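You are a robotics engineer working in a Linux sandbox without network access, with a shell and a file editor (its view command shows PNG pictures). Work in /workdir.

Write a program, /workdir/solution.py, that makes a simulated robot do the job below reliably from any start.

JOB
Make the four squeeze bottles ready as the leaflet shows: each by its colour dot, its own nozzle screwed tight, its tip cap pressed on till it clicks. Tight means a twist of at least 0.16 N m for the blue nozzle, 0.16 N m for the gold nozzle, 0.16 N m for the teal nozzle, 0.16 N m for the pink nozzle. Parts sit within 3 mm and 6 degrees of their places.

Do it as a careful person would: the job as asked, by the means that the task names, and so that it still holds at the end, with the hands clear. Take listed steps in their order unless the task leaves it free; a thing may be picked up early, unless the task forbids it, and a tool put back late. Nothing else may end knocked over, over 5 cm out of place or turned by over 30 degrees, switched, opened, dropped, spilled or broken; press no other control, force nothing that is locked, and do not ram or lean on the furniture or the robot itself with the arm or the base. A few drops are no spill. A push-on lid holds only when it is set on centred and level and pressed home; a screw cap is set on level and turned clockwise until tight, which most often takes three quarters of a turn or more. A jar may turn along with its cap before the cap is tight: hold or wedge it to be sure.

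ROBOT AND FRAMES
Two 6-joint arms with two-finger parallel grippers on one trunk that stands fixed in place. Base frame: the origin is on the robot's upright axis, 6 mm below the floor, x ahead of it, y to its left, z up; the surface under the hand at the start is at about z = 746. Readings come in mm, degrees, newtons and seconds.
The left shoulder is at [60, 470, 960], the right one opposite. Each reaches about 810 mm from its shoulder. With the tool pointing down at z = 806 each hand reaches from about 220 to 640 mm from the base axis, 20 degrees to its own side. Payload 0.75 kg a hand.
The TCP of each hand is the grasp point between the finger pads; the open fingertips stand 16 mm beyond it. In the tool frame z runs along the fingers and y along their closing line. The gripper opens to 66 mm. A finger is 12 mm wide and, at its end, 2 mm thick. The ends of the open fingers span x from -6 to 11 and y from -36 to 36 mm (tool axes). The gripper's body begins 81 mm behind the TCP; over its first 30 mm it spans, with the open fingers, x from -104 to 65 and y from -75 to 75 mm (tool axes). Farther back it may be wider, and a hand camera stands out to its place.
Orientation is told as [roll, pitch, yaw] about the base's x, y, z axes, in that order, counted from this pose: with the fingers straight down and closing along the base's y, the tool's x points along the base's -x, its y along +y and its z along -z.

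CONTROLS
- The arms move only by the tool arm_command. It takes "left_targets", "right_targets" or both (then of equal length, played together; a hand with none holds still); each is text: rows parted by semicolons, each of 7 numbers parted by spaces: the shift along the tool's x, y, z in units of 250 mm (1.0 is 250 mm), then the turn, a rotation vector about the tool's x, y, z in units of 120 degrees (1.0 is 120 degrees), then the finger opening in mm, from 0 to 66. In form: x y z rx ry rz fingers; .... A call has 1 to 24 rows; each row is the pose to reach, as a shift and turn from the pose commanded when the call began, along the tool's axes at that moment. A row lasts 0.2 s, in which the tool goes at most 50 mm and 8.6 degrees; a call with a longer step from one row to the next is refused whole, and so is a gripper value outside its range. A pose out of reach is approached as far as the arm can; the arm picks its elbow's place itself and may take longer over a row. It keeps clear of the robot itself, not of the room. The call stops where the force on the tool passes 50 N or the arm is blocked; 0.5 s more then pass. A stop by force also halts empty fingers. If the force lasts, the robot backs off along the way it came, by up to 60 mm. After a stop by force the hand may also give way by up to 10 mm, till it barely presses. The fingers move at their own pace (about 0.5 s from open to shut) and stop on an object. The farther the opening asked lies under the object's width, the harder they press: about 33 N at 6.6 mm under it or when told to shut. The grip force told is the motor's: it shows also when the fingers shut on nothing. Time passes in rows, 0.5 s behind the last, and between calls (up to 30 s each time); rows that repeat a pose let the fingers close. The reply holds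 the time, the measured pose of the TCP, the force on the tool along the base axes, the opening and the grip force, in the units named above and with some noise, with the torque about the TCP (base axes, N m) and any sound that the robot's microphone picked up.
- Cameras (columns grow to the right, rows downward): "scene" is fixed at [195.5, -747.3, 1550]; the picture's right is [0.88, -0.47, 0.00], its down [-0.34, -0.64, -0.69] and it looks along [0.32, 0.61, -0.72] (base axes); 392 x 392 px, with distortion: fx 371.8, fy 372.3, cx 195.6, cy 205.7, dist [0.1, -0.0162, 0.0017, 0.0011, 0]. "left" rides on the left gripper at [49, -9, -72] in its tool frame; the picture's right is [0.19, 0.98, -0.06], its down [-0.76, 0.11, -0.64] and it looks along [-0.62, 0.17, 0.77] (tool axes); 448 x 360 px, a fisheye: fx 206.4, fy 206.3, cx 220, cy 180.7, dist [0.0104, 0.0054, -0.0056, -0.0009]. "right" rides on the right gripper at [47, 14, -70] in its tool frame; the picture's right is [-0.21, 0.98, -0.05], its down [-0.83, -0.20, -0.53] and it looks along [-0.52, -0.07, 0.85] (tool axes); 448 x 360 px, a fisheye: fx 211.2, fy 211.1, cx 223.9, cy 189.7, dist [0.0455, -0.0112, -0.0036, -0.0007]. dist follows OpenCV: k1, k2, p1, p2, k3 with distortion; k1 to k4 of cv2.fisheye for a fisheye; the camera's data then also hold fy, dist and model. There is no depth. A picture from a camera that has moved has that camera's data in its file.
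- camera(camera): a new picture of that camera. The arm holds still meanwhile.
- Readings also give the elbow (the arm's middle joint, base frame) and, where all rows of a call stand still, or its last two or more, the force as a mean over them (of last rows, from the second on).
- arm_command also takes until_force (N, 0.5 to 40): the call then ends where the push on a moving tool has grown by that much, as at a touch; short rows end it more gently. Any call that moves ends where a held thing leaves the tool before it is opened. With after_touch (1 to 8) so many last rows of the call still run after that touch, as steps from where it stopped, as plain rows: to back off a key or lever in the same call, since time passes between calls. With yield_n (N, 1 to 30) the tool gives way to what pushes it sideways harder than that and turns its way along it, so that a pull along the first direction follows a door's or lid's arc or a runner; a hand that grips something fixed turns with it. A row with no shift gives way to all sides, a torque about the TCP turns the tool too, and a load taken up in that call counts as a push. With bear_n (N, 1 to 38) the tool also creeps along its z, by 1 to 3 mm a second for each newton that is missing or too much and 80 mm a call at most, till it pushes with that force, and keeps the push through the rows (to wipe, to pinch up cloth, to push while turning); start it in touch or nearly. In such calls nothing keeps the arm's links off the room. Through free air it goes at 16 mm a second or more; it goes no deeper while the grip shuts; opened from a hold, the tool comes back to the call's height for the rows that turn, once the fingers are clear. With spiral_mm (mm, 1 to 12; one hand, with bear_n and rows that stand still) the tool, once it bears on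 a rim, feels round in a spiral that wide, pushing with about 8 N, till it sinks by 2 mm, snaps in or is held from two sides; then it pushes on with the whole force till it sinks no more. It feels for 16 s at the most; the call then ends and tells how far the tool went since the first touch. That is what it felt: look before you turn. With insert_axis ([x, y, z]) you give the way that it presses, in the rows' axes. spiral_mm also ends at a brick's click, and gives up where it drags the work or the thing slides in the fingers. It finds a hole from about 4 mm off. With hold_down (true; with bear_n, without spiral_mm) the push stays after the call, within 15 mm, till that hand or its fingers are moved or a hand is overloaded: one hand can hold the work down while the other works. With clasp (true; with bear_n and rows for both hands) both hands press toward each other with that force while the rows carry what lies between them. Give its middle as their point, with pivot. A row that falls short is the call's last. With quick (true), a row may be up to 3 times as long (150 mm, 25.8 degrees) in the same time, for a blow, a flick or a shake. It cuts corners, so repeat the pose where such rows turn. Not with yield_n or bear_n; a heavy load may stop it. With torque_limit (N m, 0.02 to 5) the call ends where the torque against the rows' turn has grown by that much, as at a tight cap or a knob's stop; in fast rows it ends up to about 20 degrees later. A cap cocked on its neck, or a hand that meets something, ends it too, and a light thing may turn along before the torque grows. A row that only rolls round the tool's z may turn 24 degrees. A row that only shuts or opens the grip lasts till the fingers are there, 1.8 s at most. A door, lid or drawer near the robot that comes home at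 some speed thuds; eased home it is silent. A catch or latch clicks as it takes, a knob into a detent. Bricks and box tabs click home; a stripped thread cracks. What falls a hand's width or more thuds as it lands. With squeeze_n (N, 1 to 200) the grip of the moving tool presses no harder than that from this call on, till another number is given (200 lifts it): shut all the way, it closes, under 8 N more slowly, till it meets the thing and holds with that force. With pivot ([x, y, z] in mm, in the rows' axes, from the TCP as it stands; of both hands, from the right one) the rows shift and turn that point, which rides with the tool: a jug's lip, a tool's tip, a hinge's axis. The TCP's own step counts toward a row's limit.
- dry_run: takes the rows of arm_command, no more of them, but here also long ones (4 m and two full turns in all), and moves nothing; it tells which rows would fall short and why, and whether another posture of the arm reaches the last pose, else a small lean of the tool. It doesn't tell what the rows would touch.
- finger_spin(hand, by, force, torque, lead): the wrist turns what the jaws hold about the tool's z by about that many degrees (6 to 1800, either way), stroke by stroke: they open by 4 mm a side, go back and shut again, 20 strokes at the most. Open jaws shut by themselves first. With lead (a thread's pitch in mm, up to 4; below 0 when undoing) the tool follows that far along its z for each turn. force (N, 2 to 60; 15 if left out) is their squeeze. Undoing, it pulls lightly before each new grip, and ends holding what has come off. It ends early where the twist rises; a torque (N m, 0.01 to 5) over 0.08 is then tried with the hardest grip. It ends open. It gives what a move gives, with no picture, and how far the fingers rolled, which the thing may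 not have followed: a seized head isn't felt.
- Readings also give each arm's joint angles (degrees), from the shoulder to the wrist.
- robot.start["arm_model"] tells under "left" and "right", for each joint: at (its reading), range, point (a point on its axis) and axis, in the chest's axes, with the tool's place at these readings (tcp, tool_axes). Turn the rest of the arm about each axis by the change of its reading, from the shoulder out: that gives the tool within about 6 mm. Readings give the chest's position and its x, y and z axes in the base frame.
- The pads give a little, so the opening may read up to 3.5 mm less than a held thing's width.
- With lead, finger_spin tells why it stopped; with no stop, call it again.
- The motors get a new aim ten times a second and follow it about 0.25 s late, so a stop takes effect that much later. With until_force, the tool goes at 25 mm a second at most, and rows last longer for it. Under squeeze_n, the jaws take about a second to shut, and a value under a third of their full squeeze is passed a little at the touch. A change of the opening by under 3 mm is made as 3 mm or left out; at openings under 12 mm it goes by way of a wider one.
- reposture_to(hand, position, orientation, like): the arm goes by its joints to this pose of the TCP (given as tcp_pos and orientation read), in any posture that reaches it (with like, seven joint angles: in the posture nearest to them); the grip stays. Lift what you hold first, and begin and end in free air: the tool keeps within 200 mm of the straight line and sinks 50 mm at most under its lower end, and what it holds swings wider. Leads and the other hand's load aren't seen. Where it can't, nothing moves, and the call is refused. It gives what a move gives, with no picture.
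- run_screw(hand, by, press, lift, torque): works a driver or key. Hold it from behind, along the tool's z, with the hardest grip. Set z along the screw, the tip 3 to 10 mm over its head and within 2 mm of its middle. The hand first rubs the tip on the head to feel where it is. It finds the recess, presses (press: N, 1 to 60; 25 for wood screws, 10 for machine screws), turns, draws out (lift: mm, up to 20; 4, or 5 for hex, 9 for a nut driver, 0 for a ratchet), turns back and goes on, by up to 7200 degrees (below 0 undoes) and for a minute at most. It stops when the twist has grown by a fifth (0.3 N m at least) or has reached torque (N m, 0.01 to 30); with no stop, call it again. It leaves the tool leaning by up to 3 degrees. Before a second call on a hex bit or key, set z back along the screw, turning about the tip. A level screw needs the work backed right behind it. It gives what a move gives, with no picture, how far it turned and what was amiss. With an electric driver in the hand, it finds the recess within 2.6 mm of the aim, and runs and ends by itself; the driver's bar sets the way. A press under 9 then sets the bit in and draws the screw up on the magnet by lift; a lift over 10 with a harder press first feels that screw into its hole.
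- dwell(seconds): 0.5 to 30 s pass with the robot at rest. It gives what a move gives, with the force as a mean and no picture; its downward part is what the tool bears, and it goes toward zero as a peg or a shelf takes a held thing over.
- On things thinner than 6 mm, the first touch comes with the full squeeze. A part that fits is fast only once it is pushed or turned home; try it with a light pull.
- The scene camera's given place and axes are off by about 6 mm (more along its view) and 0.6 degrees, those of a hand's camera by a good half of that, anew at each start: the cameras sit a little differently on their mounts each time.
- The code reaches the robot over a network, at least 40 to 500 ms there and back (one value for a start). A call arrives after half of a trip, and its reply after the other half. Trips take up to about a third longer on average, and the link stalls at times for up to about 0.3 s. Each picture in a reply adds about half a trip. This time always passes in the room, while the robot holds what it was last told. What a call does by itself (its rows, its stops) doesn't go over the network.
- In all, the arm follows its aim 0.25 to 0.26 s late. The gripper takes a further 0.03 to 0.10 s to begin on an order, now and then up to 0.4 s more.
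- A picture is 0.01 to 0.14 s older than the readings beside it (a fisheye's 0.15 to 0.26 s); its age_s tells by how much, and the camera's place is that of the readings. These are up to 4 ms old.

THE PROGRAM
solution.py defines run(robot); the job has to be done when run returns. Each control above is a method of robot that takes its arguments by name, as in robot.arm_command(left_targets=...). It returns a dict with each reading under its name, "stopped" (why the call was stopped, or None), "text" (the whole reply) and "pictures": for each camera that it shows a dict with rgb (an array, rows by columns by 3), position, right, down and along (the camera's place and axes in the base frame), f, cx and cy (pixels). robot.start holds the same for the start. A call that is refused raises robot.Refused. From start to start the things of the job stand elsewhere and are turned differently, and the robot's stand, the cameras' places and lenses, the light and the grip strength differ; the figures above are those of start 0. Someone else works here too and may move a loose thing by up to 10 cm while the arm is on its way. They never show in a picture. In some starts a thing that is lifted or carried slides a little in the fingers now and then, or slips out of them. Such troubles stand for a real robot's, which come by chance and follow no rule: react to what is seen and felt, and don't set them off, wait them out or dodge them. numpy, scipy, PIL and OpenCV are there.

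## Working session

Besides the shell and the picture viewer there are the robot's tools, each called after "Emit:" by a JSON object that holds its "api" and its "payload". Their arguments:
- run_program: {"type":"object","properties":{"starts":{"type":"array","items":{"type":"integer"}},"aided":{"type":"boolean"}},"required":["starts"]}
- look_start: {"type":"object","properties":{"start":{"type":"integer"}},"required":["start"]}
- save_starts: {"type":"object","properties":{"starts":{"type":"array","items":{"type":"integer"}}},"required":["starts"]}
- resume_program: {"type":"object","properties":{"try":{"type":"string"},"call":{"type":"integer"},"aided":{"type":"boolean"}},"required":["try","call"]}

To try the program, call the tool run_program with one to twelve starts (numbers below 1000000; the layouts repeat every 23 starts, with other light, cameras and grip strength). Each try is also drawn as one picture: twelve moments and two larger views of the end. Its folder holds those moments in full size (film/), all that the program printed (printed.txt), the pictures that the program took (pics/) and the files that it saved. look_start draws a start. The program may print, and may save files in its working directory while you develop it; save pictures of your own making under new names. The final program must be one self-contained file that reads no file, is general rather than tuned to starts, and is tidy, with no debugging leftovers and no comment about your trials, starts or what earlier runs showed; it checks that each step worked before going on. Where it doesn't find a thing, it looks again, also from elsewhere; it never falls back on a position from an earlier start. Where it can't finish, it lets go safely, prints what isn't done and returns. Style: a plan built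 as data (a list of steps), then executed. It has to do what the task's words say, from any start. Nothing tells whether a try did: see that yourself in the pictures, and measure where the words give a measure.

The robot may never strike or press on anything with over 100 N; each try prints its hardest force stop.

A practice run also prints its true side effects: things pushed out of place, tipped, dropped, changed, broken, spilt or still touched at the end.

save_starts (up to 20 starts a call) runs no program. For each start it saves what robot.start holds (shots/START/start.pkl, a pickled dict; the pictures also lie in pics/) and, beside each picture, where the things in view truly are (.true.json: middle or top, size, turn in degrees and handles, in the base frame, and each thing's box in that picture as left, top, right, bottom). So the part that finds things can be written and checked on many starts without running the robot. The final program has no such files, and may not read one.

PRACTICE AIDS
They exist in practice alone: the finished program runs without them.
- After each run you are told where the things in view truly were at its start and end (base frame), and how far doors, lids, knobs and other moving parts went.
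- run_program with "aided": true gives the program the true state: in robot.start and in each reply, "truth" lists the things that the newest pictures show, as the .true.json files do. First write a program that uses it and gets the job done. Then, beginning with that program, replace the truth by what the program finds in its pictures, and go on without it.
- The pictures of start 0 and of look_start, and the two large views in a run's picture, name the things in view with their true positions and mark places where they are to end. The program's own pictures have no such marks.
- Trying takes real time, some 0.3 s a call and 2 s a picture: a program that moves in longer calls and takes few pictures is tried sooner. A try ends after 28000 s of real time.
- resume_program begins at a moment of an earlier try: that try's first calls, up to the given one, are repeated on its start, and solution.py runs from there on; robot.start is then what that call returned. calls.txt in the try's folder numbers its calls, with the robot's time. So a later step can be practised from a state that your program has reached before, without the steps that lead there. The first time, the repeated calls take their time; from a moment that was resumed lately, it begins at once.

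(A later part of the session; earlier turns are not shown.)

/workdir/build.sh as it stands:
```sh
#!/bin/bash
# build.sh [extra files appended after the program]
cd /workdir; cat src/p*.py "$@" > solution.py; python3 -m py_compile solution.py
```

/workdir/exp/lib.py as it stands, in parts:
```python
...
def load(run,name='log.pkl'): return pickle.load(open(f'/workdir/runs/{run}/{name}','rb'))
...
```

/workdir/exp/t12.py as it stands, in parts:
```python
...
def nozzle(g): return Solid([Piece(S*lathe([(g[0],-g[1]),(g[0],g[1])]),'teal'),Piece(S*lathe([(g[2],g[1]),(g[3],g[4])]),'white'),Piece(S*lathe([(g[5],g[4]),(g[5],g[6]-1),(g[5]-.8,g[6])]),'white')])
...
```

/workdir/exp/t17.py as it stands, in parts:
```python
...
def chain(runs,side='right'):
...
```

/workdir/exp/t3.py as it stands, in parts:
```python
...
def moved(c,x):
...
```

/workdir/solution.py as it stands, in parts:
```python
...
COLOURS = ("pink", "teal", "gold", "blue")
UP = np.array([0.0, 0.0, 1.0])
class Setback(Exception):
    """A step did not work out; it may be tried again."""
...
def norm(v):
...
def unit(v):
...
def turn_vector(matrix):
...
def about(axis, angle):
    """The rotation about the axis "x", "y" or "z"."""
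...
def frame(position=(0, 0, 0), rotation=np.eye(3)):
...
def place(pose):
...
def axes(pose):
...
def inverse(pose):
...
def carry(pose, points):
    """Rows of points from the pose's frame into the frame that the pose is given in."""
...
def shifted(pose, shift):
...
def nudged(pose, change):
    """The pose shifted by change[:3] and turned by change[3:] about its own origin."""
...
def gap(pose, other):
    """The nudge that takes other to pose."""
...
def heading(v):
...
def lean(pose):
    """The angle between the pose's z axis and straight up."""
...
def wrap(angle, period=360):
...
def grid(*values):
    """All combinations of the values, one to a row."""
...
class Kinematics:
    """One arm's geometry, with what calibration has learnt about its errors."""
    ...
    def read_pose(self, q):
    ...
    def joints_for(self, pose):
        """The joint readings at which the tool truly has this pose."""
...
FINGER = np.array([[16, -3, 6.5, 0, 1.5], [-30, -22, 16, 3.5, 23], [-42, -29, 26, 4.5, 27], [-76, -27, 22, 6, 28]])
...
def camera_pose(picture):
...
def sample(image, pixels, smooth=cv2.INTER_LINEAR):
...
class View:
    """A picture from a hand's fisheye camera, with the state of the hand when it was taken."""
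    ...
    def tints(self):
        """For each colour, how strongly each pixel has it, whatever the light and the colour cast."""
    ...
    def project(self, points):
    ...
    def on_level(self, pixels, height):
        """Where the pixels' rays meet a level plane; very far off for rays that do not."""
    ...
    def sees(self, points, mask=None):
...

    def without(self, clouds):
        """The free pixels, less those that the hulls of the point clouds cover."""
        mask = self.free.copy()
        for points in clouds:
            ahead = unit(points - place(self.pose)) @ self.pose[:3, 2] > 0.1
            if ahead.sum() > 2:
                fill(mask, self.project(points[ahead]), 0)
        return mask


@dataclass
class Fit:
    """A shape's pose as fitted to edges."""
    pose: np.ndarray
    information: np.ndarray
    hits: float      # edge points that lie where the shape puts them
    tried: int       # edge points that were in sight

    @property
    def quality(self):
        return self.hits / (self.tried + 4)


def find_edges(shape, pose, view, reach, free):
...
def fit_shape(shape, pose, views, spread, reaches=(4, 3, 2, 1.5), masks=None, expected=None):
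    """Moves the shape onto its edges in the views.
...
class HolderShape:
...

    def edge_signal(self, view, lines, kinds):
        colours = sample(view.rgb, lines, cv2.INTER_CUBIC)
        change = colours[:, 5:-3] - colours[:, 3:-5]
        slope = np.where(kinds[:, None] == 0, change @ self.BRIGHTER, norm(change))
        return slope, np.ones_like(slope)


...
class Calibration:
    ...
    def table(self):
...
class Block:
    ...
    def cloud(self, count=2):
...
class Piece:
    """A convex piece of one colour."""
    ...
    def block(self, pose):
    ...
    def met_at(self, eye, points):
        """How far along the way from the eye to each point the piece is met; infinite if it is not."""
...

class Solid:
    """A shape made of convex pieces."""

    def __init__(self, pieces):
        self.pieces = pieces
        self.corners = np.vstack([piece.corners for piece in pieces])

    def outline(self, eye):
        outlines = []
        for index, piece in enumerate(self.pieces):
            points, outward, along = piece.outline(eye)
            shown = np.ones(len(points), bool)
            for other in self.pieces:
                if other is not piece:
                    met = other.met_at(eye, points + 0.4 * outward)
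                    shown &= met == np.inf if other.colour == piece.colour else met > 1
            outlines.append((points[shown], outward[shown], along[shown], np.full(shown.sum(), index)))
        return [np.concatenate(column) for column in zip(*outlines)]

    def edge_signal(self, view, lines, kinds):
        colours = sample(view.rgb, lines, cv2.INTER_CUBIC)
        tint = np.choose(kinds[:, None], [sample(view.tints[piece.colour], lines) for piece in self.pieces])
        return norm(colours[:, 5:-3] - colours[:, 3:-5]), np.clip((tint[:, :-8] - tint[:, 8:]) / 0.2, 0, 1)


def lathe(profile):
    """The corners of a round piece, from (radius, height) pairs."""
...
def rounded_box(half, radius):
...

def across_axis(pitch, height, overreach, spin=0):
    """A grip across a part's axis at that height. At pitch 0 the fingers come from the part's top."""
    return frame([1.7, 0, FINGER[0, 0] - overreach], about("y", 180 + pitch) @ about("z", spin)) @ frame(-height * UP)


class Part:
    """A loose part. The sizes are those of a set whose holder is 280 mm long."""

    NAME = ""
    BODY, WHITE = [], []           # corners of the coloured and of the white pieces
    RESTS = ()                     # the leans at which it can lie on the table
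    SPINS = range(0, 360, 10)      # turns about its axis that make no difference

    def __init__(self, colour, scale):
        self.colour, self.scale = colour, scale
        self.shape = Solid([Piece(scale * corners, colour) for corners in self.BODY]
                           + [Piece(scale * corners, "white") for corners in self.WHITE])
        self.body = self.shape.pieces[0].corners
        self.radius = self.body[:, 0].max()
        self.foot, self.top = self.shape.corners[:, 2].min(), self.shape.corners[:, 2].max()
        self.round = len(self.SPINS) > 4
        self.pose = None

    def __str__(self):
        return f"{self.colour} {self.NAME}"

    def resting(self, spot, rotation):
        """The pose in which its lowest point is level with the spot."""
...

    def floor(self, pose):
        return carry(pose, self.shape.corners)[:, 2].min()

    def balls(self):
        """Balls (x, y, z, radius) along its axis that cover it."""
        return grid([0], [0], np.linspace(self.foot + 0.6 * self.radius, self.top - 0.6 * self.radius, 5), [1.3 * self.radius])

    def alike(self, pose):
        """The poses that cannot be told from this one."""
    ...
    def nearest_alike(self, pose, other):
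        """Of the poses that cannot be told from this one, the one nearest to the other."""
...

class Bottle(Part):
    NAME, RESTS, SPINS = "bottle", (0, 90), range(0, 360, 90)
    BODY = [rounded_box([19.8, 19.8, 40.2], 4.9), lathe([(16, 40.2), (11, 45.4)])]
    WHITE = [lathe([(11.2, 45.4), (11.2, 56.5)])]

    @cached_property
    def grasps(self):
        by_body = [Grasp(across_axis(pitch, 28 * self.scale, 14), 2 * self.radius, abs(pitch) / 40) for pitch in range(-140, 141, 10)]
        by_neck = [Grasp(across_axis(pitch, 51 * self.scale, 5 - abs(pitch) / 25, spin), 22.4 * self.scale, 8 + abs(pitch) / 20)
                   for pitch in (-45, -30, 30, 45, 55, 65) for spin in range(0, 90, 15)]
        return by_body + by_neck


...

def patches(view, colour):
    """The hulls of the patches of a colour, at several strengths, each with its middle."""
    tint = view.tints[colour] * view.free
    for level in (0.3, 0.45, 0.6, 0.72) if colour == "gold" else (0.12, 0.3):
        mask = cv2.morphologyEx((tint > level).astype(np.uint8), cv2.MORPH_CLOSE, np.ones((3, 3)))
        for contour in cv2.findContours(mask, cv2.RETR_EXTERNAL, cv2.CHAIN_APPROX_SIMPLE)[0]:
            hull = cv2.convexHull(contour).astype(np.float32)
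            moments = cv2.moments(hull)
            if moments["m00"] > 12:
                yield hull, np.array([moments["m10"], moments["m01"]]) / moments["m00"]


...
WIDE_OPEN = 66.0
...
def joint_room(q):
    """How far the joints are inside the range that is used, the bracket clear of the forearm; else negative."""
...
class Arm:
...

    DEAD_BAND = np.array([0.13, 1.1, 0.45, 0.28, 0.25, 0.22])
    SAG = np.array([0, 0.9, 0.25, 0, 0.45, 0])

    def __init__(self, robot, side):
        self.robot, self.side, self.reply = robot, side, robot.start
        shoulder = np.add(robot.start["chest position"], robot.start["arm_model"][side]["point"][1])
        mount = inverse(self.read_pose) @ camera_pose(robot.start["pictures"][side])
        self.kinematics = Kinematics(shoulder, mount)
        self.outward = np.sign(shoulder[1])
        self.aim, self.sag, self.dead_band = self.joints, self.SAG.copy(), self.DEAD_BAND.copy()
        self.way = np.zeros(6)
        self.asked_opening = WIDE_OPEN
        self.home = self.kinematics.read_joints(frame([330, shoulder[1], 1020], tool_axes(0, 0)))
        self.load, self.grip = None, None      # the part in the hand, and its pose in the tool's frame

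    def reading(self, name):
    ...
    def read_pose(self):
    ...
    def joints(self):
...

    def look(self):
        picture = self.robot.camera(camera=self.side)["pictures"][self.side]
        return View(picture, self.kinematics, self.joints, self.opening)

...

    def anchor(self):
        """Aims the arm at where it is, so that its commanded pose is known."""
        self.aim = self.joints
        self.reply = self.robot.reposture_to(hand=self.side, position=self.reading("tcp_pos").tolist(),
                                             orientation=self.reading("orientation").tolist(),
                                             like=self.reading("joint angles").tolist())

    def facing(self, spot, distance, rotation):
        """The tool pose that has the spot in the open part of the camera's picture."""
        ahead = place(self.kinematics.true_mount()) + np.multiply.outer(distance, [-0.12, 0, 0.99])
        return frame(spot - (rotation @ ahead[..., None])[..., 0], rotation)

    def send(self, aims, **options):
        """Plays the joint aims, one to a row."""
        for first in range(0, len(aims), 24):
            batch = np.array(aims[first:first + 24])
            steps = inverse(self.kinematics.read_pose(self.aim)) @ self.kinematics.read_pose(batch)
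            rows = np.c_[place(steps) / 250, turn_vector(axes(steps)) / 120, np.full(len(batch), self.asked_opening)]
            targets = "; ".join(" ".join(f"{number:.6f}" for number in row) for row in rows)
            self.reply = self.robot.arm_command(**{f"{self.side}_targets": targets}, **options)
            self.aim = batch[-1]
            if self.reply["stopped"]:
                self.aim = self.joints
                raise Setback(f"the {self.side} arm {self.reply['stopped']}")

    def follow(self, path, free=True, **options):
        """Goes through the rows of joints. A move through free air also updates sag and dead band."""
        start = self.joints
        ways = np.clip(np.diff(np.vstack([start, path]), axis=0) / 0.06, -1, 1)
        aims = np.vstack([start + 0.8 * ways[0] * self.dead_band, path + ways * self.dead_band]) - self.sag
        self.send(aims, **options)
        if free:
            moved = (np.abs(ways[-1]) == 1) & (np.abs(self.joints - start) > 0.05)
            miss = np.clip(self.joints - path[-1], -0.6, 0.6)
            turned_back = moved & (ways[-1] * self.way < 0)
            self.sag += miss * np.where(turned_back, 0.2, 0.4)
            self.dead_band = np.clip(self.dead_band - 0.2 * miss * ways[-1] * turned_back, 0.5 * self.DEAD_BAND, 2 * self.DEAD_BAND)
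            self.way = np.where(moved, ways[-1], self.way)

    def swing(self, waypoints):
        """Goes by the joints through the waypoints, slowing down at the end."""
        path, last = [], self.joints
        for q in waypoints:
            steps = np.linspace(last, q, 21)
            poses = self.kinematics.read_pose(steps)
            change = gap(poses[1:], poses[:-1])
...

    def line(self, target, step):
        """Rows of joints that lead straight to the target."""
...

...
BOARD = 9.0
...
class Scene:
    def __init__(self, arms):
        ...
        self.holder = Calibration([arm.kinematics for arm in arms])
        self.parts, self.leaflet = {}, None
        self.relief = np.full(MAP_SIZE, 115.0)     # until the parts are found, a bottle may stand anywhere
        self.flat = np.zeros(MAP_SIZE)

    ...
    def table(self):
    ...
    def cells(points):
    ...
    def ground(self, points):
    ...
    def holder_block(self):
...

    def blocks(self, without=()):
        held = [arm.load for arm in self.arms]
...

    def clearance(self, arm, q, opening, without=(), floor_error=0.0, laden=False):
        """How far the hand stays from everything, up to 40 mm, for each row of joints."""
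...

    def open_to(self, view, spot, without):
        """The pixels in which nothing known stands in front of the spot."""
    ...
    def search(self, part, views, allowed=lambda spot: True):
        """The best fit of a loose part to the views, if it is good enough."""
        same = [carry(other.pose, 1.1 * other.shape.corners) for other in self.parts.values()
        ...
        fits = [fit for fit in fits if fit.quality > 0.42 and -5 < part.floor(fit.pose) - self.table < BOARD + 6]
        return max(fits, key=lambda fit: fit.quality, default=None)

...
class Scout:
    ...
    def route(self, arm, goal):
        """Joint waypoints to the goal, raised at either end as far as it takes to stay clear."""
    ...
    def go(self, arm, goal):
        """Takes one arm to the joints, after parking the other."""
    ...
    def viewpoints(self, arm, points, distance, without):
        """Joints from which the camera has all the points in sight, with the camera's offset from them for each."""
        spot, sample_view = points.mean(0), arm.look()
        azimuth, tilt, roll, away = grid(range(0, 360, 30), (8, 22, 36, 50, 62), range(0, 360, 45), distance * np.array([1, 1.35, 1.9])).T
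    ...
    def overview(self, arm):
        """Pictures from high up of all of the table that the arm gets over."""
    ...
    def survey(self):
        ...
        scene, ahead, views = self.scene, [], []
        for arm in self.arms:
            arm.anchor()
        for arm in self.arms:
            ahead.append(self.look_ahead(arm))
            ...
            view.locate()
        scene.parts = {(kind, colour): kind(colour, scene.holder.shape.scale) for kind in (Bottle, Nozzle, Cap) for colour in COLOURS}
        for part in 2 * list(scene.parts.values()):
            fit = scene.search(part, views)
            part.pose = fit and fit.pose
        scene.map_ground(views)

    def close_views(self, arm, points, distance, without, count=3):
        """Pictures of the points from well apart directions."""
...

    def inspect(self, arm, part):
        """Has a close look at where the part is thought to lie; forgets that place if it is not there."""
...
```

```bash
cd /workdir
python3 - <<'E'
import re
def sub(f,a,b,c=1):
    s=open(f).read(); assert a in s,(f,a); open(f,'w').write(s.replace(a,b,c))
open('exp/ed.py','w').write('''def sub(f,a,b,c=1):
    import glob
    f=glob.glob('/workdir/src/'+f+'*')[0] if '/' not in f else f
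    s=open(f).read(); assert a in s,(f,a); open(f,'w').write(s.replace(a,b,c))
def cut(f,a,b,new):
    import glob
    f=glob.glob('/workdir/src/'+f+'*')[0] if '/' not in f else f
    s=open(f).read(); i=s.index(a); j=s.index(b,i+1) if b else len(s); open(f,'w').write(s[:i]+new+s[j:])
''')
exec(open('exp/ed.py').read())
# ---- views
sub('p3','''    def without(self, clouds):''','''    def across(self, spot, shift, angle):
        """A spread for fits to this view alone, which hardly tells how far away the spot is."""
        ray = unit(spot - place(self.pose))
        spread = np.diag([shift] * 3 + [angle] * 3).astype(float)
        spread[:3, :3] -= (shift - 0.15) * np.outer(ray, ray)
        return spread

    def without(self, clouds):''')
# ---- parts
cut('p5','class Solid:','    def edge_signal','''class Solid:
    """A shape made of convex pieces, among other pieces that may hide some of its outline."""

    def __init__(self, pieces, among=()):
        self.pieces, self.among = pieces, list(among)
        self.corners = np.vstack([piece.corners for piece in pieces])

    def outline(self, eye):
        outlines = []
        for index, piece in enumerate(self.pieces):
            points, outward, along = piece.outline(eye)
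            shown = np.ones(len(points), bool)
            for other in self.pieces + self.among:
                if other is not piece:
                    met = other.met_at(eye, points + 0.4 * outward)
                    blends = other.colour == piece.colour and (piece.colour != "white" or norm(other.middle - piece.middle) < 15)
                    shown &= met == np.inf if blends else met > 1
            outlines.append((points[shown], outward[shown], along[shown], np.full(shown.sum(), index)))
        return [np.concatenate(column) for column in zip(*outlines)]

''')
sub('p5','''                    blends = other.colour == piece.colour and (piece.colour != "white" or norm(other.middle - piece.middle) < 15)
                    shown &= met == np.inf if blends else met > 1''','''                    shown &= met == np.inf if other.colour == piece.colour else met > 1''')
cut('p5','@dataclass\nclass Grasp','def across_axis','''@dataclass
class Grasp:
    grip: np.ndarray     # the part's pose in the tool's frame
    width: float
    cost: float = 0.0
    fitting_cost: float = 0.0

    @property
    def opening(self):
        return self.width + 14


''')
sub('p5','''    SPINS = range(0, 360, 10)      # turns about its axis that make no difference
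''','''    SPINS = range(0, 360, 10)      # turns about its axis that make no difference
    SEAT = 0.0                     # its height over what it goes on: the holder's top, the bottle, the nozzle
    ENTRY = 0.0                    # how far it sinks from the rim to its seat
    SQUEEZE = 200
''')
sub('p5','''        self.pose = None

    def __str__''','''        self.pose = None
        self.seated, self.fast = False, False      # whether it is on its seat; whether tight or clicked there

    def __str__''')
sub('p5','''    def floor(self, pose):''','''    def at_rest(self, pose):
        """The pose with its lean set to that of a rest, if it is close to one."""
        change = min(np.subtract(self.RESTS, lean(pose)), key=abs)
        return nudged(pose, np.r_[0, 0, 0, unit(np.cross(UP, pose[:3, 2])) * change * (abs(change) < 75 / self.radius)])

    def floor(self, pose):''')
cut('p5','class Bottle(Part)','def patches','''PITCHES = np.arange(-140, 141, 10)


class Bottle(Part):
    NAME, RESTS, SPINS = "bottle", (0, 90), range(0, 360, 90)
    SEAT, ENTRY, SQUEEZE = 12.2, 28.0, 18
    BODY = [rounded_box([19.8, 19.8, 40.2], 4.9), lathe([(16, 40.2), (11, 45.4)])]
    WHITE = [lathe([(11.2, 45.4), (11.2, 56.5)])]

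    @cached_property
    def grasps(self):
        by_body = [Grasp(across_axis(pitch, 28 * self.scale, 14), 2 * self.radius, abs(pitch) / 40, -min(pitch, 0) / 20)
                   for pitch in PITCHES]
        by_neck = [Grasp(across_axis(pitch, 51 * self.scale, 5 - abs(pitch) / 25, spin), 22.4 * self.scale, 8 + abs(pitch) / 20, 30)
                   for pitch in (-45, -30, 30, 45, 55, 65) for spin in range(0, 90, 15)]
        return by_body + by_neck


class Nozzle(Part):
    NAME, RESTS = "nozzle", (0, 90, 114)
    SEAT, ENTRY = 57.9, 6.8
    THREAD, LEAD = 6.0, 3.0      # how far it sinks as it is screwed on: in all, and in one turn
    BODY = [lathe([(14.85, -8.2), (14.85, 8.2)])]
    WHITE = [lathe([(9.1, 8.2), (6.2, 22.6)]), lathe([(3.5, 22.6), (3.5, 34.2), (2.7, 35.2)])]

    @cached_property
    def grasps(self):
        by_collar = [Grasp(across_axis(pitch, 0, 7.5), 2 * self.radius, 0, abs(pitch + 15) / 12) for pitch in PITCHES]
        by_edge = [Grasp(frame([1.7, 0, FINGER[0, 0] + 10 * self.scale], about("x", side)), 16.4 * self.scale, 20, np.inf)
                   for side in (-90, 90)]
        return by_collar + by_edge


class Cap(Part):
    NAME, RESTS = "tip cap", (0, 90, 180)
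    SEAT, ENTRY = 33.0, 12.6
    BODY = [lathe([(6.45, -10.4), (6.45, 7.3), (4.5, 10.4)])]

    @cached_property
    def grasps(self):
        cosine, sine = np.abs(about("z", PITCHES)[:, :2, 0].T)
        overreach = np.where(sine > 0.4, np.minimum((self.radius - 0.8 - 4.8 * cosine) / (sine + 1e-6), 6), 6)
        return [Grasp(across_axis(pitch, 0, over), 2 * self.radius, 6 / over, abs(pitch + 15) / 12)
                for pitch, over in zip(PITCHES, overreach)]


KINDS = (Bottle, Nozzle, Cap)


''')
# ---- arm
sub('p6','''    SAG = np.array([0, 0.9, 0.25, 0, 0.45, 0])
''','''    SAG = np.array([0, 0.9, 0.25, 0, 0.45, 0])
    STIFFNESS = np.array([2.0, 4.6, 5.0, 1.0, 1.5, 0.2])     # N m per degree
''')
sub('p6','''        mount = inverse(self.read_pose) @ camera_pose(robot.start["pictures"][side])
        self.kinematics = Kinematics(shoulder, mount)
''','''        self.picture = robot.start["pictures"][side]
        self.kinematics = Kinematics(shoulder, inverse(self.read_pose) @ camera_pose(self.picture))
''')
sub('p6','''        self.aim, self.sag, self.dead_band = self.joints, self.SAG.copy(), self.DEAD_BAND.copy()
        self.way = np.zeros(6)
        self.asked_opening = WIDE_OPEN
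''','''        self.aim = None                        # not known at the start and after a stop
        self.sag, self.dead_band, self.way = self.SAG.copy(), self.DEAD_BAND.copy(), np.zeros(6)
        self.asked_opening, self.sounds = WIDE_OPEN, ""
''')
cut('p6','    def look(self)','    def balls','''    def height_over(self, target):
        return self.pose[2, 3] - target[2, 3]

    def look(self):
        self.picture = self.robot.camera(camera=self.side)["pictures"][self.side]
        return View(self.picture, self.kinematics, self.joints, self.opening)

''')
cut('p6','    def anchor','    def facing','')
cut('p6','    def send','        if free:','''    def anchor(self):
        """Aims the arm at where it is, so that its commanded pose is known."""
        self.aim = self.joints
        self.reply = self.robot.reposture_to(hand=self.side, position=self.reading("tcp_pos").tolist(),
                                             orientation=self.reading("orientation").tolist(),
                                             like=self.reading("joint angles").tolist())

    def play(self, steps, **options):
        """One call. Any stop but that at an asked torque is a setback."""
        rows = np.c_[place(steps) / 250, turn_vector(axes(steps)) / 120, np.full(len(steps), self.asked_opening)]
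        targets = "; ".join(" ".join(f"{number:.6f}" for number in row) for row in rows)
        self.reply = self.robot.arm_command(**{f"{self.side}_targets": targets}, **options)
        self.sounds += str(self.reply.get("heard") or "")
        if self.reply["stopped"]:
            self.aim = None
            if "torque grew" not in self.reply["stopped"]:
                raise Setback(self.reply["stopped"])

    def between(self, waypoints, shift, angle):
        """Rows of joints from the first waypoint through the others, in which the tool takes steps up to that long."""
        rows = []
        for a, b in zip(waypoints, waypoints[1:]):
            poses = self.kinematics.read_pose(np.linspace(a, b, 21))
            change = gap(poses[1:], poses[:-1])
            rows.append(np.linspace(a, b, int(20 * max(norm(change[:, :3]).max() / shift, norm(change[:, 3:]).max() / angle)) + 2)[1:])
        return np.vstack(rows)

    def send(self, aims, **options):
        if self.aim is None:
            self.anchor()
        aims = self.between([self.aim, *aims], 48, 8.3)
        for batch in np.split(aims, range(24, len(aims), 24)):
            steps = inverse(self.kinematics.read_pose(self.aim)) @ self.kinematics.read_pose(batch)
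            self.aim = batch[-1]
            self.play(steps, **options)
            if self.aim is None:
                break

    def follow(self, path, free=True, **options):
        """Goes through the rows of joints. A move through free air also updates sag and dead band."""
        start = self.joints
        ways = np.clip(np.diff(np.vstack([start, path]), axis=0) / 0.06, -1, 1)
        aims = np.vstack([start + 0.8 * ways[0] * self.dead_band, path + ways * self.dead_band]) - self.sag
        if options:
            self.send(aims[:1])     # a torque is watched about the turn of a call's first row, so the slack is taken up before
        self.send(aims[bool(options):], **options)
''')
cut('p6','    def swing','    def line','''    def swing(self, waypoints):
        """Goes by the joints through the waypoints, slowing down at the end."""
        path = np.vstack([self.joints, self.between([self.joints, *waypoints], 30, 5)])
        self.follow(np.vstack([path[1:-1], (path[-2] + 2 * path[-1]) / 3, path[-1]]))

''')
cut('p6','    def line',None,'''    def trace(self, poses, free=True, **options):
        path = self.kinematics.joints_for(poses)
        if joint_room(path).min() < -8 or np.abs(np.diff(np.vstack([self.joints, path]), axis=0)).max() > 60:
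            raise Setback(f"the {self.side} arm cannot reach there")
        self.follow(path, free, **options)

    def slide(self, target, step=8.0, free=True):
        """Goes straight to the target."""
        change = gap(target, self.pose)
        count = int(max(norm(change[:3]) / step, norm(change[3:]) / 4)) + 1
        self.trace(nudged(self.pose, np.linspace(0, 1, count + 1)[1:, None] * change), free)

    def settle(self, target, tolerance=0.9):
        """Homes in on the target."""
        for attempt in range(6):
            change = gap(target, self.pose)
            if norm(change[:3]) < tolerance + 0.15 * attempt and norm(change[3:]) < 1.2:
                return
            self.slide(target)

    def lower(self, target, contact):
        """Goes down on the target in steps, expecting to touch from that height on; gives the height reached."""
        for height in np.unique(np.maximum(contact + np.array([9, 5, 2, -1, -4, -7, -12, -20, -30]), 0))[::-1]:
            self.slide(shifted(target, height * UP), 4, free=height > contact)
            if height < contact and self.height_over(target) > height + 3.3:
                break
        return self.height_over(target)

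    def press(self, forces, done):
        """Pushes straight down with one force after the other until done, then eases off; tells whether it is done."""
        line, trim = self.pose, 0
        levers = (self.kinematics.read_pose(self.joints + 0.01 * np.eye(6)) - self.read_pose)[:, 2, 3] / np.radians(10)
        for force in forces:
            if done():
                break
            on_line = self.kinematics.joints_for(shifted(line, self.height_over(line) * UP))
            trim += 0.7 * (on_line - self.joints)
            push = force * levers / self.STIFFNESS + np.clip(levers / 0.03, -1, 1) * self.dead_band
            self.send([on_line + trim - push - self.sag] * 2)
        self.ease_off()
        return done()

    def ease_off(self):
        self.send([self.joints - self.sag])

    def set_fingers(self, opening, squeeze=200):
        self.asked_opening = opening
        self.play(frame(np.zeros((2, 3))), squeeze_n=squeeze)


''')
# ---- scene
sub('p7','''        self.parts, self.leaflet = {}, None
''','''        self.parts, self.leaflet = {}, None
        self.dots = COLOURS                        # in their order along the holder
''')
sub('p7','''    def blocks(self, without=()):''','''    def stack(self, colour):
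        """The seated parts of a colour, from the bottle up."""
        return [self.parts[kind, colour] for kind in KINDS if self.parts[kind, colour].seated]

    def seat(self, part):
        """The part's pose when it has just been set in its place."""
        level = KINDS.index(type(part))
        if level:
            base = self.parts[KINDS[level - 1], part.colour].pose
        else:
            base = self.holder.pose @ frame(self.holder.shape.pockets[self.dots.index(part.colour)])
        return frame(place(base) + part.SEAT * part.scale * UP, axes(self.holder.pose))

    def blocks(self, without=()):''')
sub('p7','''    def open_to(self''','''    def read_dots(self, views):
        dots = carry(self.holder.pose, self.holder.shape.dots)
        votes = {colour: sum(view.sees(dots) * sample(view.tints[colour], view.project(dots)) for view in views) for colour in COLOURS}
        self.dots = max(itertools.permutations(COLOURS), key=lambda order: sum(votes[colour][k] for k, colour in enumerate(order)))

    def solid(self, parts):
        """Parts that are on their seats as one shape, in the frame of the last, among what stands around them."""
        back = inverse(parts[-1].pose)
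        own, around = [], [Piece(carry(back, self.holder_block().cloud()), "wood")]
        for colour in COLOURS:
            stack = self.stack(colour)
            for part in stack:
                shown = part.shape.pieces if part is stack[-1] else part.shape.pieces[:-1]
                (own if part in parts else around).extend(Piece(carry(back @ part.pose, piece.corners), piece.colour) for piece in shown)
        return Solid(own, around)

    def track_holder(self, views):
        """Follows the holder, and what stands in it, if it has been pushed; tells whether it is seen."""
        holder = self.holder
        clouds = [carry(part.pose, 1.08 * part.shape.corners) for part in self.parts.values() if part.pose is not None]
        masks = [view.without(clouds) for view in views]
        for guess in itertools.chain([holder.pose], self.holder_leads(views)):
            fit = fit_shape(holder.shape, guess, views, [8, 8, 1, 0.2, 0.2, 5], (6, 4, 3, 2, 1.5), masks)
            if fit.quality > 0.55 and fit.hits > 25:
                pose = frame([*place(fit.pose)[:2], holder.pose[2, 3]], about("z", heading(fit.pose[:3, 0])))
                for part in self.parts.values():
                    if part.seated:
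                        part.pose = pose @ inverse(holder.pose) @ part.pose
                holder.pose = pose
                return True
        return False

    def holder_leads(self, views):
        """Poses of the holder that pairs of patches suggest which lie as far apart as the dots of their colours."""
        dots = self.holder.shape.dots
        for view in views:
            spots = [[view.on_level(middle, self.holder.pose[2, 3]) for _, middle in patches(view, colour)] for colour in self.dots]
            for i, j in itertools.combinations(range(4), 2):
                for a, b in itertools.product(spots[i], spots[j]):
                    guess = frame(a, about("z", heading(b - a))) @ frame(-dots[i])
                    change = gap(guess, self.holder.pose)
                    if abs(norm(b - a) - norm(dots[j] - dots[i])) < 4 and norm(change[:3]) < 150 and abs(change[5]) < 60:
                        yield guess

    def open_to(self''')
# ---- looking
sub('p8','spot, sample_view = points.mean(0), arm.look()','spot, sample_view = points.mean(0), View(arm.picture, arm.kinematics, arm.joints, arm.opening)')
sub('p8','''        for arm in self.arms:
            arm.anchor()
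''','')
sub('p8','''        scene.parts = {(kind, colour): kind(colour, scene.holder.shape.scale) for kind in (Bottle, Nozzle, Cap) for colour in COLOURS}
        for part in 2 * list(scene.parts.values()):
            fit = scene.search(part, views)
            part.pose = fit and fit.pose
''','''        scene.read_dots(views)
        scene.parts = {(kind, colour): kind(colour, scene.holder.shape.scale) for kind in KINDS for colour in COLOURS}
        for part in 2 * list(scene.parts.values()):
            scene.search(part, views)
''')
sub('p7','''        """The best fit of a loose part to the views, if it is good enough."""''','''        """Notes where the views show a loose part, or that they do not; tells whether they do."""''')
sub('p7','''        return max(fits, key=lambda fit: fit.quality, default=None)''','''        part.pose = part.at_rest(max(fits, key=lambda fit: fit.quality).pose) if fits else None
        return bool(fits)''')
cut('p8','    def inspect',None,'''    def nearest_first(self, spot):
        return sorted(self.arms, key=lambda arm: norm(arm.kinematics.shoulder - spot))

    def inspect(self, arm, part):
        """Has a close look at where the part is thought to lie, and follows it if it has been moved."""
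        for _ in range(3):
            spot = place(part.pose)
            views = self.close_views(arm, carry(part.pose, part.shape.corners[::5]), 90 + 1.1 * (part.top - part.foot), [part])
            if not self.scene.search(part, views, lambda other: norm(other - spot) < 180):
                raise Setback(f"the {part} is not where it was")
            if norm(place(part.pose) - spot) < 20:
                break

    def review(self, arm, part):
        """Looks whether the part is on its seat, and measures it and what is under it."""
        scene, seat = self.scene, self.scene.seat(part)
        part.pose, part.seated = seat if part.pose is None else part.pose, True
        stack = scene.stack(part.colour)
        views = self.close_views(arm, carry(part.pose, grid([-15, 15], [-15, 15], [part.top - 25, part.top])), 140, stack, 2)
        if not views or not scene.track_holder(views):
            raise Setback("the holder is not to be seen")
        fit = fit_shape(scene.solid(stack), part.pose, views, [1.5, 1.5, 0.5, 0.1, 0.1, 1], (6, 4, 2, 1.5))
        for each in stack:
            each.pose = fit.pose @ inverse(part.pose) @ each.pose
        fit = fit_shape(scene.solid([part]), part.pose, views, [0.5, 0.5, 2, 0.1, 0.1, 1], (6, 4, 2, 1.5))
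        part.pose = fit.pose
        if fit.quality < 0.3 or norm(gap(fit.pose, scene.seat(part))[:2]) > 4:
            part.pose, part.seated = None, False
        return part.seated

    def find(self, part):
        """Looks for a part whose place is not known: on its seat, then all over the table."""
        seat = place(self.scene.seat(part))
        arms, views = self.nearest_first(seat), []
        if self.review(arms[0], part):
            return
        part.fast = False
        for look in (lambda: self.close_views(arms[0], seat[None], 200, self.scene.stack(part.colour) + [self.scene.holder], 4),
                     lambda: self.overview(arms[0]), lambda: self.overview(arms[1])):
            views += look()
            if self.scene.search(part, views):
                return
        raise Setback(f"the {part} is not to be seen")


''')
E
cat > src/p9_planning.py <<'E'
# ------------------------------------------------------------------------------------------------
# Choosing hands, grasps and the places where a part is put down on its way
# ------------------------------------------------------------------------------------------------

HOVER = 45.0
REGRASP_COST = 8.0


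def way_out(tool):
    """Upward, as nearly as the fingers can slide along what is between them."""
    closing = tool[..., :3, 1]
    return unit(UP - closing * closing[..., 2:])


def cheapest(costs):
    return np.unravel_index(np.argmin(costs), np.shape(costs))


def rate_grasps(scene, arm, part, pose, grasps, lenience=0.0):
    """For each grasp and each turn about the part's axis: the cost of holding it there, and the tool's pose."""
    tools = part.alike(pose) @ inverse(np.array([grasp.grip for grasp in grasps]))[:, None]
    costs = np.full(tools.shape[:2], np.inf)
    openings = np.array([grasp.opening for grasp in grasps])
    height = part.floor(pose) - scene.table
    floor_error = 0 if scene.holder_block().distance(place(pose) - height * UP) < part.top / 2 else wrap(height, BOARD)
    for opening in set(openings):
        rows, columns = np.nonzero((openings == opening)[:, None] & (lean(tools) > 98 - lenience))
        tool = tools[rows, columns]
        q, above = arm.kinematics.joints_for(np.stack([tool, shifted(tool, HOVER * way_out(tool))]))
        slack = np.minimum(joint_room(q), joint_room(above)) + lenience
        good = (slack > 1) & (np.abs(q - above).max(-1) < 40)
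        if good.any():
            room = scene.clearance(arm, q[good], opening, [part], floor_error) + lenience
            costs[rows[good], columns[good]] = np.where(room > 1.5, 30 / np.clip(room, 1, 8) + 40 / (np.minimum(slack[good], 30) + 4), np.inf)
    return costs + [[grasp.cost] for grasp in grasps], tools


def resting_poses(scene, part):
    """Poses on free, even spots: between the arms, and in easy reach of each."""
    spots = grid(range(240, 620, 12), range(-480, 481, 12), [0])
    spots[:, 2] = scene.ground(spots)
    room = np.min([block.distance(spots + 10 * UP) for block in scene.blocks([part])], 0)
    merit = np.minimum(room, 90) + 10 * np.minimum(scene.flat[scene.cells(spots)], part.radius + 18)
    attitudes = np.vstack([[0, 0], grid(range(0, 360, 60), [90])]) if part.round else grid([0, 30, 45, 60], [0])
    rotations = about("z", attitudes[:, 0]) @ about("y", attitudes[:, 1])
    return [pose for wanted in ([320, 0], [400, 230], [400, -230])
            for pose in part.resting(spots[np.argmax(merit - 0.3 * norm(spots[:, :2] - wanted))], rotations)]


class Itinerary:
    """The cheapest way for a part to its seat: in one grasp, or put down and taken anew at stops on the way."""

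    def __init__(self, scene, part):
        self.scene, self.part = scene, part
        self.stops = [scene.seat(part)]
        self.ahead = np.zeros(1)       # the cost from each stop on
        self.in_hand = self.rate(self.stops[0]) + [grasp.fitting_cost for grasp in part.grasps]
        if (self.rate(part.pose) + self.in_hand).min() > 36:
            self.add_stops(resting_poses(scene, part))

    def rate(self, pose):
        return np.array([rate_grasps(self.scene, arm, self.part, pose, self.part.grasps)[0].min(1) for arm in self.scene.arms])

    def add_stops(self, poses):
        costs = np.array([self.rate(pose) for pose in poses])
        for _ in range(4):
            ahead = REGRASP_COST + lean(np.array(poses)) / 30 + (costs + self.in_hand).min((1, 2))
            self.in_hand = np.minimum(self.in_hand, (costs + ahead[:, None, None]).min(0))
        self.stops, self.ahead = self.stops + poses, np.r_[self.ahead, ahead]

    def how_to_take(self):
        """The arm, the grasp and the tool's pose for taking the part from where it is."""
        costs, tools = zip(*(rate_grasps(self.scene, arm, self.part, self.part.pose, self.part.grasps) for arm in self.scene.arms))
        costs = costs + self.in_hand[..., None]
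        if costs.min() == np.inf:
            raise Setback(f"there is no way to get the {self.part} to its place")
        hand, grasp, spin = cheapest(costs)
        return self.scene.arms[hand], self.part.grasps[grasp], tools[hand][grasp, spin]

    def where_to(self, arm, width):
        """For the grip that the arm has really got: whether it can go on to the seat, and the tool's pose at the next stop."""
        for lenience in (0, 4):
            costs, tools = zip(*(rate_grasps(self.scene, arm, self.part, stop, [Grasp(arm.grip, width)], 2 + lenience) for stop in self.stops))
            costs = np.array(costs)[:, 0] + self.ahead[:, None]
            if costs.min() < np.inf:
                stop, spin = cheapest(costs)
                return stop == 0, tools[stop][0, spin]
            if len(self.stops) == 1:
                self.add_stops(resting_poses(self.scene, self.part))
            self.ahead = np.minimum(self.ahead, 500)
        raise Setback(f"there is no place to put the {self.part}")


def plan_stroke(scene, nozzle, pose):
    """The arm, the grasp, the tool's first pose and the angle for turning a nozzle clockwise, stroke by stroke."""
    grasps, options = [grasp for grasp in nozzle.grasps if grasp.grip[2, 2] < -0.1], []
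    for arm in scene.arms:
        costs, tools = rate_grasps(scene, arm, nozzle, pose, grasps)
        q = arm.kinematics.joints_for(tools)
        pace = np.nan_to_num(np.abs(q - np.roll(q, 1, 1)).max(-1), nan=999)
        steps = np.where(pace < 35, np.maximum(costs, np.roll(costs, 1, 1)) + pace / 10, np.inf) + (180 - lean(tools)) / 15
        worst = steps
        for count in range(2, 15):
            worst = np.maximum(worst, np.roll(steps, count - 1, 1))
            options.append((worst.min() + 70 / count, arm, grasps[cheapest(worst)[0]], tools[cheapest(worst)], 10 * count))
    cost, *stroke = min(options, key=lambda option: option[0])
    if cost == np.inf:
        raise Setback(f"there is no room to turn the {nozzle}")
    return stroke


E
cat > src/pa_work.py <<'E'
# ------------------------------------------------------------------------------------------------
# The handiwork
# ------------------------------------------------------------------------------------------------

SNUG_TWIST, TIGHT_TWIST = 0.08, 0.22      # N m; the job asks for 0.16

# Where a part is tried, in turn, round the place where its seat is seen.
PROBES = np.vstack([np.zeros(3), 2.0 * about("z", [0, 180, 60, 240, 120, 300])[..., 0], 3.8 * about("z", np.arange(0, 1800, 150))[..., 0]])


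class Worker(Scout):
    def reach_over(self, arm, grasp, tool):
        arm.set_fingers(grasp.opening)
        self.go(arm, arm.kinematics.joints_for(shifted(tool, HOVER * way_out(tool))))

    def close_on(self, arm, part, grasp, tool, squeeze):
        """Brings the open fingers round the part and shuts them."""
        if norm(place(arm.pose) - place(tool)) > 15:
            arm.slide(shifted(tool, 6 * way_out(tool)))
        arm.settle(tool)
        arm.set_fingers(0, squeeze)
        if not -4.5 < arm.opening - grasp.width < 2.5:
            grasp.cost += 5
            raise Setback(f"the fingers did not get a proper hold of the {part}")

    def let_go(self, arm):
        """Opens the fingers and draws them off upward."""
        if arm.load:
            arm.load.pose = arm.load.at_rest(arm.pose @ arm.grip)
        if arm.asked_opening == 0:
            arm.set_fingers(min(arm.opening + 15, WIDE_OPEN))
        arm.load = None
        self.rise(arm, way_out(arm.pose))

    def rise(self, arm, way=UP):
        for distance in (HOVER, HOVER / 2):
            target = shifted(arm.pose, distance * way)
            if joint_room(arm.kinematics.joints_for(target)) > -6:
                return arm.slide(target)
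        arm.swing([arm.joints - [0, 5, 0, 0, 0, 0]])

    def check_grip(self, arm):
        """Measures how the part sits in the fingers, where it may have slid; gives the view."""
        part = arm.load
        if arm.opening < 4:
            part.pose = arm.load = None
            raise Setback(f"the {part} has slipped out of the fingers")
        view = arm.look()
        expected = view.tool @ arm.grip
        fit = fit_shape(part.shape, expected, [view], view.across(place(view.tool), 1.0, 0.4), (5, 3, 2, 1.5))
        sliding = np.kron(np.eye(2), axes(view.tool)) * [3, 0.5, 3, 0.5, 8, 0.5]
        slid = max((fit_shape(part.shape, nudged(expected, sliding @ [x, 0, z, 0, 0, 0]), [view], sliding, (12, 8, 5, 3, 2, 1.5),
                              expected=expected) for x, z in ((0, 0), (2, 1), (-2, 1), (0, 3))), key=lambda each: each.quality)
        if slid.quality > fit.quality + 0.2:
            fit = slid
        part.pose, arm.grip = fit.pose, inverse(view.tool) @ fit.pose
        return view

    def pick_up(self, arm, part, grasp, tool):
        self.reach_over(arm, grasp, tool)
        view = arm.look()
        fit = fit_shape(part.shape, part.pose, [view], view.across(place(part.pose), 3, 0.3), (8, 5, 3, 2, 1.5),
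                        [self.scene.open_to(view, place(part.pose), [part])])
        shift = place(fit.pose) - place(part.pose)
        if fit.quality < 0.3 or norm(shift) > 5:
            grasp.cost += 2
            raise Setback(f"the {part} has moved")
        part.pose = shifted(part.pose, shift)
        self.close_on(arm, part, grasp, shifted(tool, shift), part.SQUEEZE)
        change = gap(part.nearest_alike(inverse(arm.pose) @ part.pose, grasp.grip), grasp.grip)
        arm.load, arm.grip = part, nudged(grasp.grip, change * [1, 0, 1, 0, 1, 0])     # the pads square up the rest
        self.rise(arm)
        self.check_grip(arm)

    def put_down(self, arm, tool):
        pose = tool @ arm.grip
        self.go(arm, arm.kinematics.joints_for(shifted(tool, 30 * UP)))
        self.check_grip(arm)
        arm.lower(shifted(pose @ inverse(arm.grip), -1.5 * UP), 1.5)
        arm.ease_off()
        self.let_go(arm)

    def sight_seat(self, arm):
        """With the part held over its seat: the tool's pose that puts it there, from one picture of both."""
        part, scene = arm.load, self.scene
        view = self.check_grip(arm)
        stack = scene.stack(part.colour)
        seen = scene.track_holder([view])
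        if stack:
            fit = fit_shape(scene.solid(stack), stack[-1].pose, [view], view.across(place(stack[-1].pose), 1.0, 0.05),
                            (6, 4, 2, 1.5), [view.without([carry(part.pose, 1.1 * part.shape.corners)])])
            if fit.quality > 0.4:
                seen, shift = True, place(fit.pose) - place(stack[-1].pose)
                for each in stack:
                    each.pose = shifted(each.pose, shift)
        if not seen:
            self.find_holder(arm)
        return part.nearest_alike(scene.seat(part), view.tool @ arm.grip) @ inverse(arm.grip)

    def set_in_place(self, arm, tool):
        """Lowers the part on its seat, feeling for the way in."""
        part = arm.load
        entry = part.ENTRY * part.scale
        self.go(arm, arm.kinematics.joints_for(shifted(tool, (entry + 17) * UP)))
        for count, probe in enumerate(PROBES):
            if count % 3 == 0 or count == 1:
                arm.slide(shifted(tool, (entry + 14) * UP))
                tool = self.sight_seat(arm)
                if norm(gap(tool, arm.pose)[:2]) > 12:
                    self.go(arm, arm.kinematics.joints_for(shifted(tool, (entry + 17) * UP)))
            arm.sounds = ""
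            if arm.lower(shifted(tool, probe), entry) < entry - max(3.5, entry / 4):
                break
        else:
            raise Setback(f"the {part} does not go in")
        self.push_home(arm, part, tool)
        self.let_go(arm)
        if not self.review(arm, part):
            raise Setback(f"the {part} has not stayed in its place")

    def push_home(self, arm, part, tool):
        if isinstance(part, Cap):
            part.fast = arm.press(range(6, 39, 4), lambda: "snap" in arm.sounds or "click" in arm.sounds)
        else:
            arm.press((3, 6, 9), lambda: arm.height_over(tool) < -0.5)

    def mount(self, part):
        """Gets the part to its seat."""
        for _ in range(5):
            if part.pose is None:
                self.find(part)
            if part.seated:
                return
            self.inspect(self.nearest_first(place(part.pose))[0], part)
            itinerary = Itinerary(self.scene, part)
            arm, grasp, tool = itinerary.how_to_take()
            self.pick_up(arm, part, grasp, tool)
            arrives, tool = itinerary.where_to(arm, grasp.width)
            (self.set_in_place if arrives else self.put_down)(arm, tool)
        if not part.seated:
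            raise Setback(f"the {part} has not got to its place")

    def tighten(self, nozzle):
        """Runs the nozzle down until it is snug, then tightens it in a short stroke of its own."""
        scene = self.scene
        lowest = shifted(scene.seat(nozzle), -nozzle.THREAD * UP)
        arm, grasp, tool, span = plan_stroke(scene, nozzle, lowest)
        height = np.clip(nozzle.pose[2, 3] - lowest[2, 3], 0, nozzle.THREAD)

        def arc(angles, heights):
            return lowest @ frame(np.multiply.outer(heights, UP), about("z", np.negative(angles))) @ inverse(lowest) @ tool

        self.reach_over(arm, grasp, tool)
        turned, snug = 0, False
        while not nozzle.fast and turned < 1000:
            self.close_on(arm, nozzle, grasp, arc(0, height), 25 if snug else 16)
            angles = np.linspace(0, min(span, 26), 14)[1:] if snug else np.linspace(0, span, int(span / 6.5) + 2)[1:]
            sinking = np.minimum(angles / 360 * nozzle.LEAD, height) + np.minimum(angles / 10, 1.5)
            arm.trace(arc(angles, height - sinking), free=False, torque_limit=TIGHT_TWIST if snug else SNUG_TWIST)
            nozzle.fast, snug = snug and bool(arm.reply["stopped"]), bool(arm.reply["stopped"])
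            angle = max(-gap(arm.pose, tool)[5], 1)
            turned, height = turned + max(angle, 10), max(height - angle / 360 * nozzle.LEAD, 0)
            nozzle.pose = shifted(lowest, height * UP)
            arm.set_fingers(grasp.opening)
            if not nozzle.fast:
                arm.trace(arc(np.linspace(angle, 0, int(angle / 6.5) + 2)[1:], height))
        self.let_go(arm)
        if not self.review(arm, nozzle) or nozzle.pose[2, 3] > scene.seat(nozzle)[2, 3] - nozzle.THREAD / 2:
            nozzle.fast = False
        if not nozzle.fast:
            raise Setback(f"the {nozzle} has not come tight")

    def click(self, cap):
        """Takes hold of a cap that is on its tip but has not clicked, and presses it again."""
        if not cap.fast:
            arm, grasp, tool = Itinerary(self.scene, cap).how_to_take()
            self.reach_over(arm, grasp, tool)
            self.close_on(arm, cap, grasp, tool, cap.SQUEEZE)
            arm.sounds = ""
            self.push_home(arm, cap, tool)
            self.let_go(arm)
            if not (self.review(arm, cap) and cap.fast):
                raise Setback(f"the {cap} has not clicked")

    def clear_hands(self):
        """After a setback: puts down whatever is held, and lifts the hands away."""
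        for arm in self.arms:
            if arm.load:
                self.rise(arm)
                self.check_grip(arm)
                itinerary = Itinerary(self.scene, arm.load)
                itinerary.ahead[0] = np.inf
                self.put_down(arm, itinerary.where_to(arm, arm.opening)[1])
            elif arm.asked_opening == 0 or self.scene.clearance(arm, arm.joints[None], arm.opening)[0] < 15:
                self.let_go(arm)

    def park(self):
        for arm in self.arms:
            arm.swing(self.route(arm, arm.home))


E
cat > src/pb_plan.py <<'E'
# ------------------------------------------------------------------------------------------------
# The plan
# ------------------------------------------------------------------------------------------------

ROUNDS, ATTEMPTS = 3, 3


@dataclass
class Step:
    wording: str
    part: Part
    actions: tuple       # methods of the worker, each of which checks its own result
    after: "Step"        # the step that this one builds on, if any
    done: bool = False


def make_plan(scene):
    """The leaflet's three stages, each a list of steps that begins with the pocket hardest to reach."""
    def reach(colour):
        return min(norm(place(scene.seat(scene.parts[Bottle, colour])) - arm.kinematics.shoulder) for arm in scene.arms)

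    colours = sorted(COLOURS, key=reach, reverse=True)
    stages = [[None] * len(colours)]
    for kind, wording, actions in ((Bottle, "stand the {} by its dot", (Worker.mount,)),
                                   (Nozzle, "screw the {} on tight", (Worker.mount, Worker.tighten)),
                                   (Cap, "press the {} on till it clicks", (Worker.mount, Worker.click))):
        parts = [scene.parts[kind, colour] for colour in colours]
        stages.append([Step(wording.format(part), part, actions, after) for part, after in zip(parts, stages[-1])])
    return stages[1:]


def attempt(robot, action, *arguments):
    """Tells whether the action went through."""
    try:
        action(*arguments)
    except (Setback, robot.Refused) as trouble:
        print(f"Setback: {trouble}")
        return False
    return True


def carry_out(robot, worker, stage):
    """Tries each step a few times, and comes back to it after the others, which may have been in its way."""
    for step in ROUNDS * stage:
        for _ in range(ATTEMPTS):
            if not step.done and (step.after is None or step.after.done):
                step.done = all(attempt(robot, action, worker, step.part) for action in step.actions)
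                if not step.done:
                    any(attempt(robot, worker.clear_hands) for _ in range(ATTEMPTS))


def run(robot):
    worker = Worker(robot)
    if any(attempt(robot, worker.survey) for _ in range(ATTEMPTS)):
        plan = make_plan(worker.scene)
        for stage in plan:
            carry_out(robot, worker, stage)
        left = [step.wording for stage in plan for step in stage if not step.done]
    else:
        left = ["the whole job"]
    attempt(robot, worker.park)
    print("Not done: " + "; ".join(left) if left else "All four bottles are ready.")
E
python3 - <<'E'
exec(open('/workdir/exp/ed.py').read())
sub('p8','''    def review(self, arm, part):''','''    def find_holder(self, arm):
        holder = self.scene.holder
        seated = [part for part in self.scene.parts.values() if part.seated]
        views = self.close_views(arm, carry(holder.pose, holder.shape.dots), 280, [holder, *seated])
        if not views or not self.scene.track_holder(views):
            raise Setback("the holder is not to be seen")

    def review(self, arm, part):''')
sub('p8','''        if not views or not scene.track_holder(views):
            raise Setback("the holder is not to be seen")
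        fit =''','''        if not views:
            raise Setback(f"there is no way to see the {part}'s place")
        if not scene.track_holder(views):
            self.find_holder(arm)
        fit =''')
E
./build.sh; wc -l solution.py
```

```text
1728 solution.py
```

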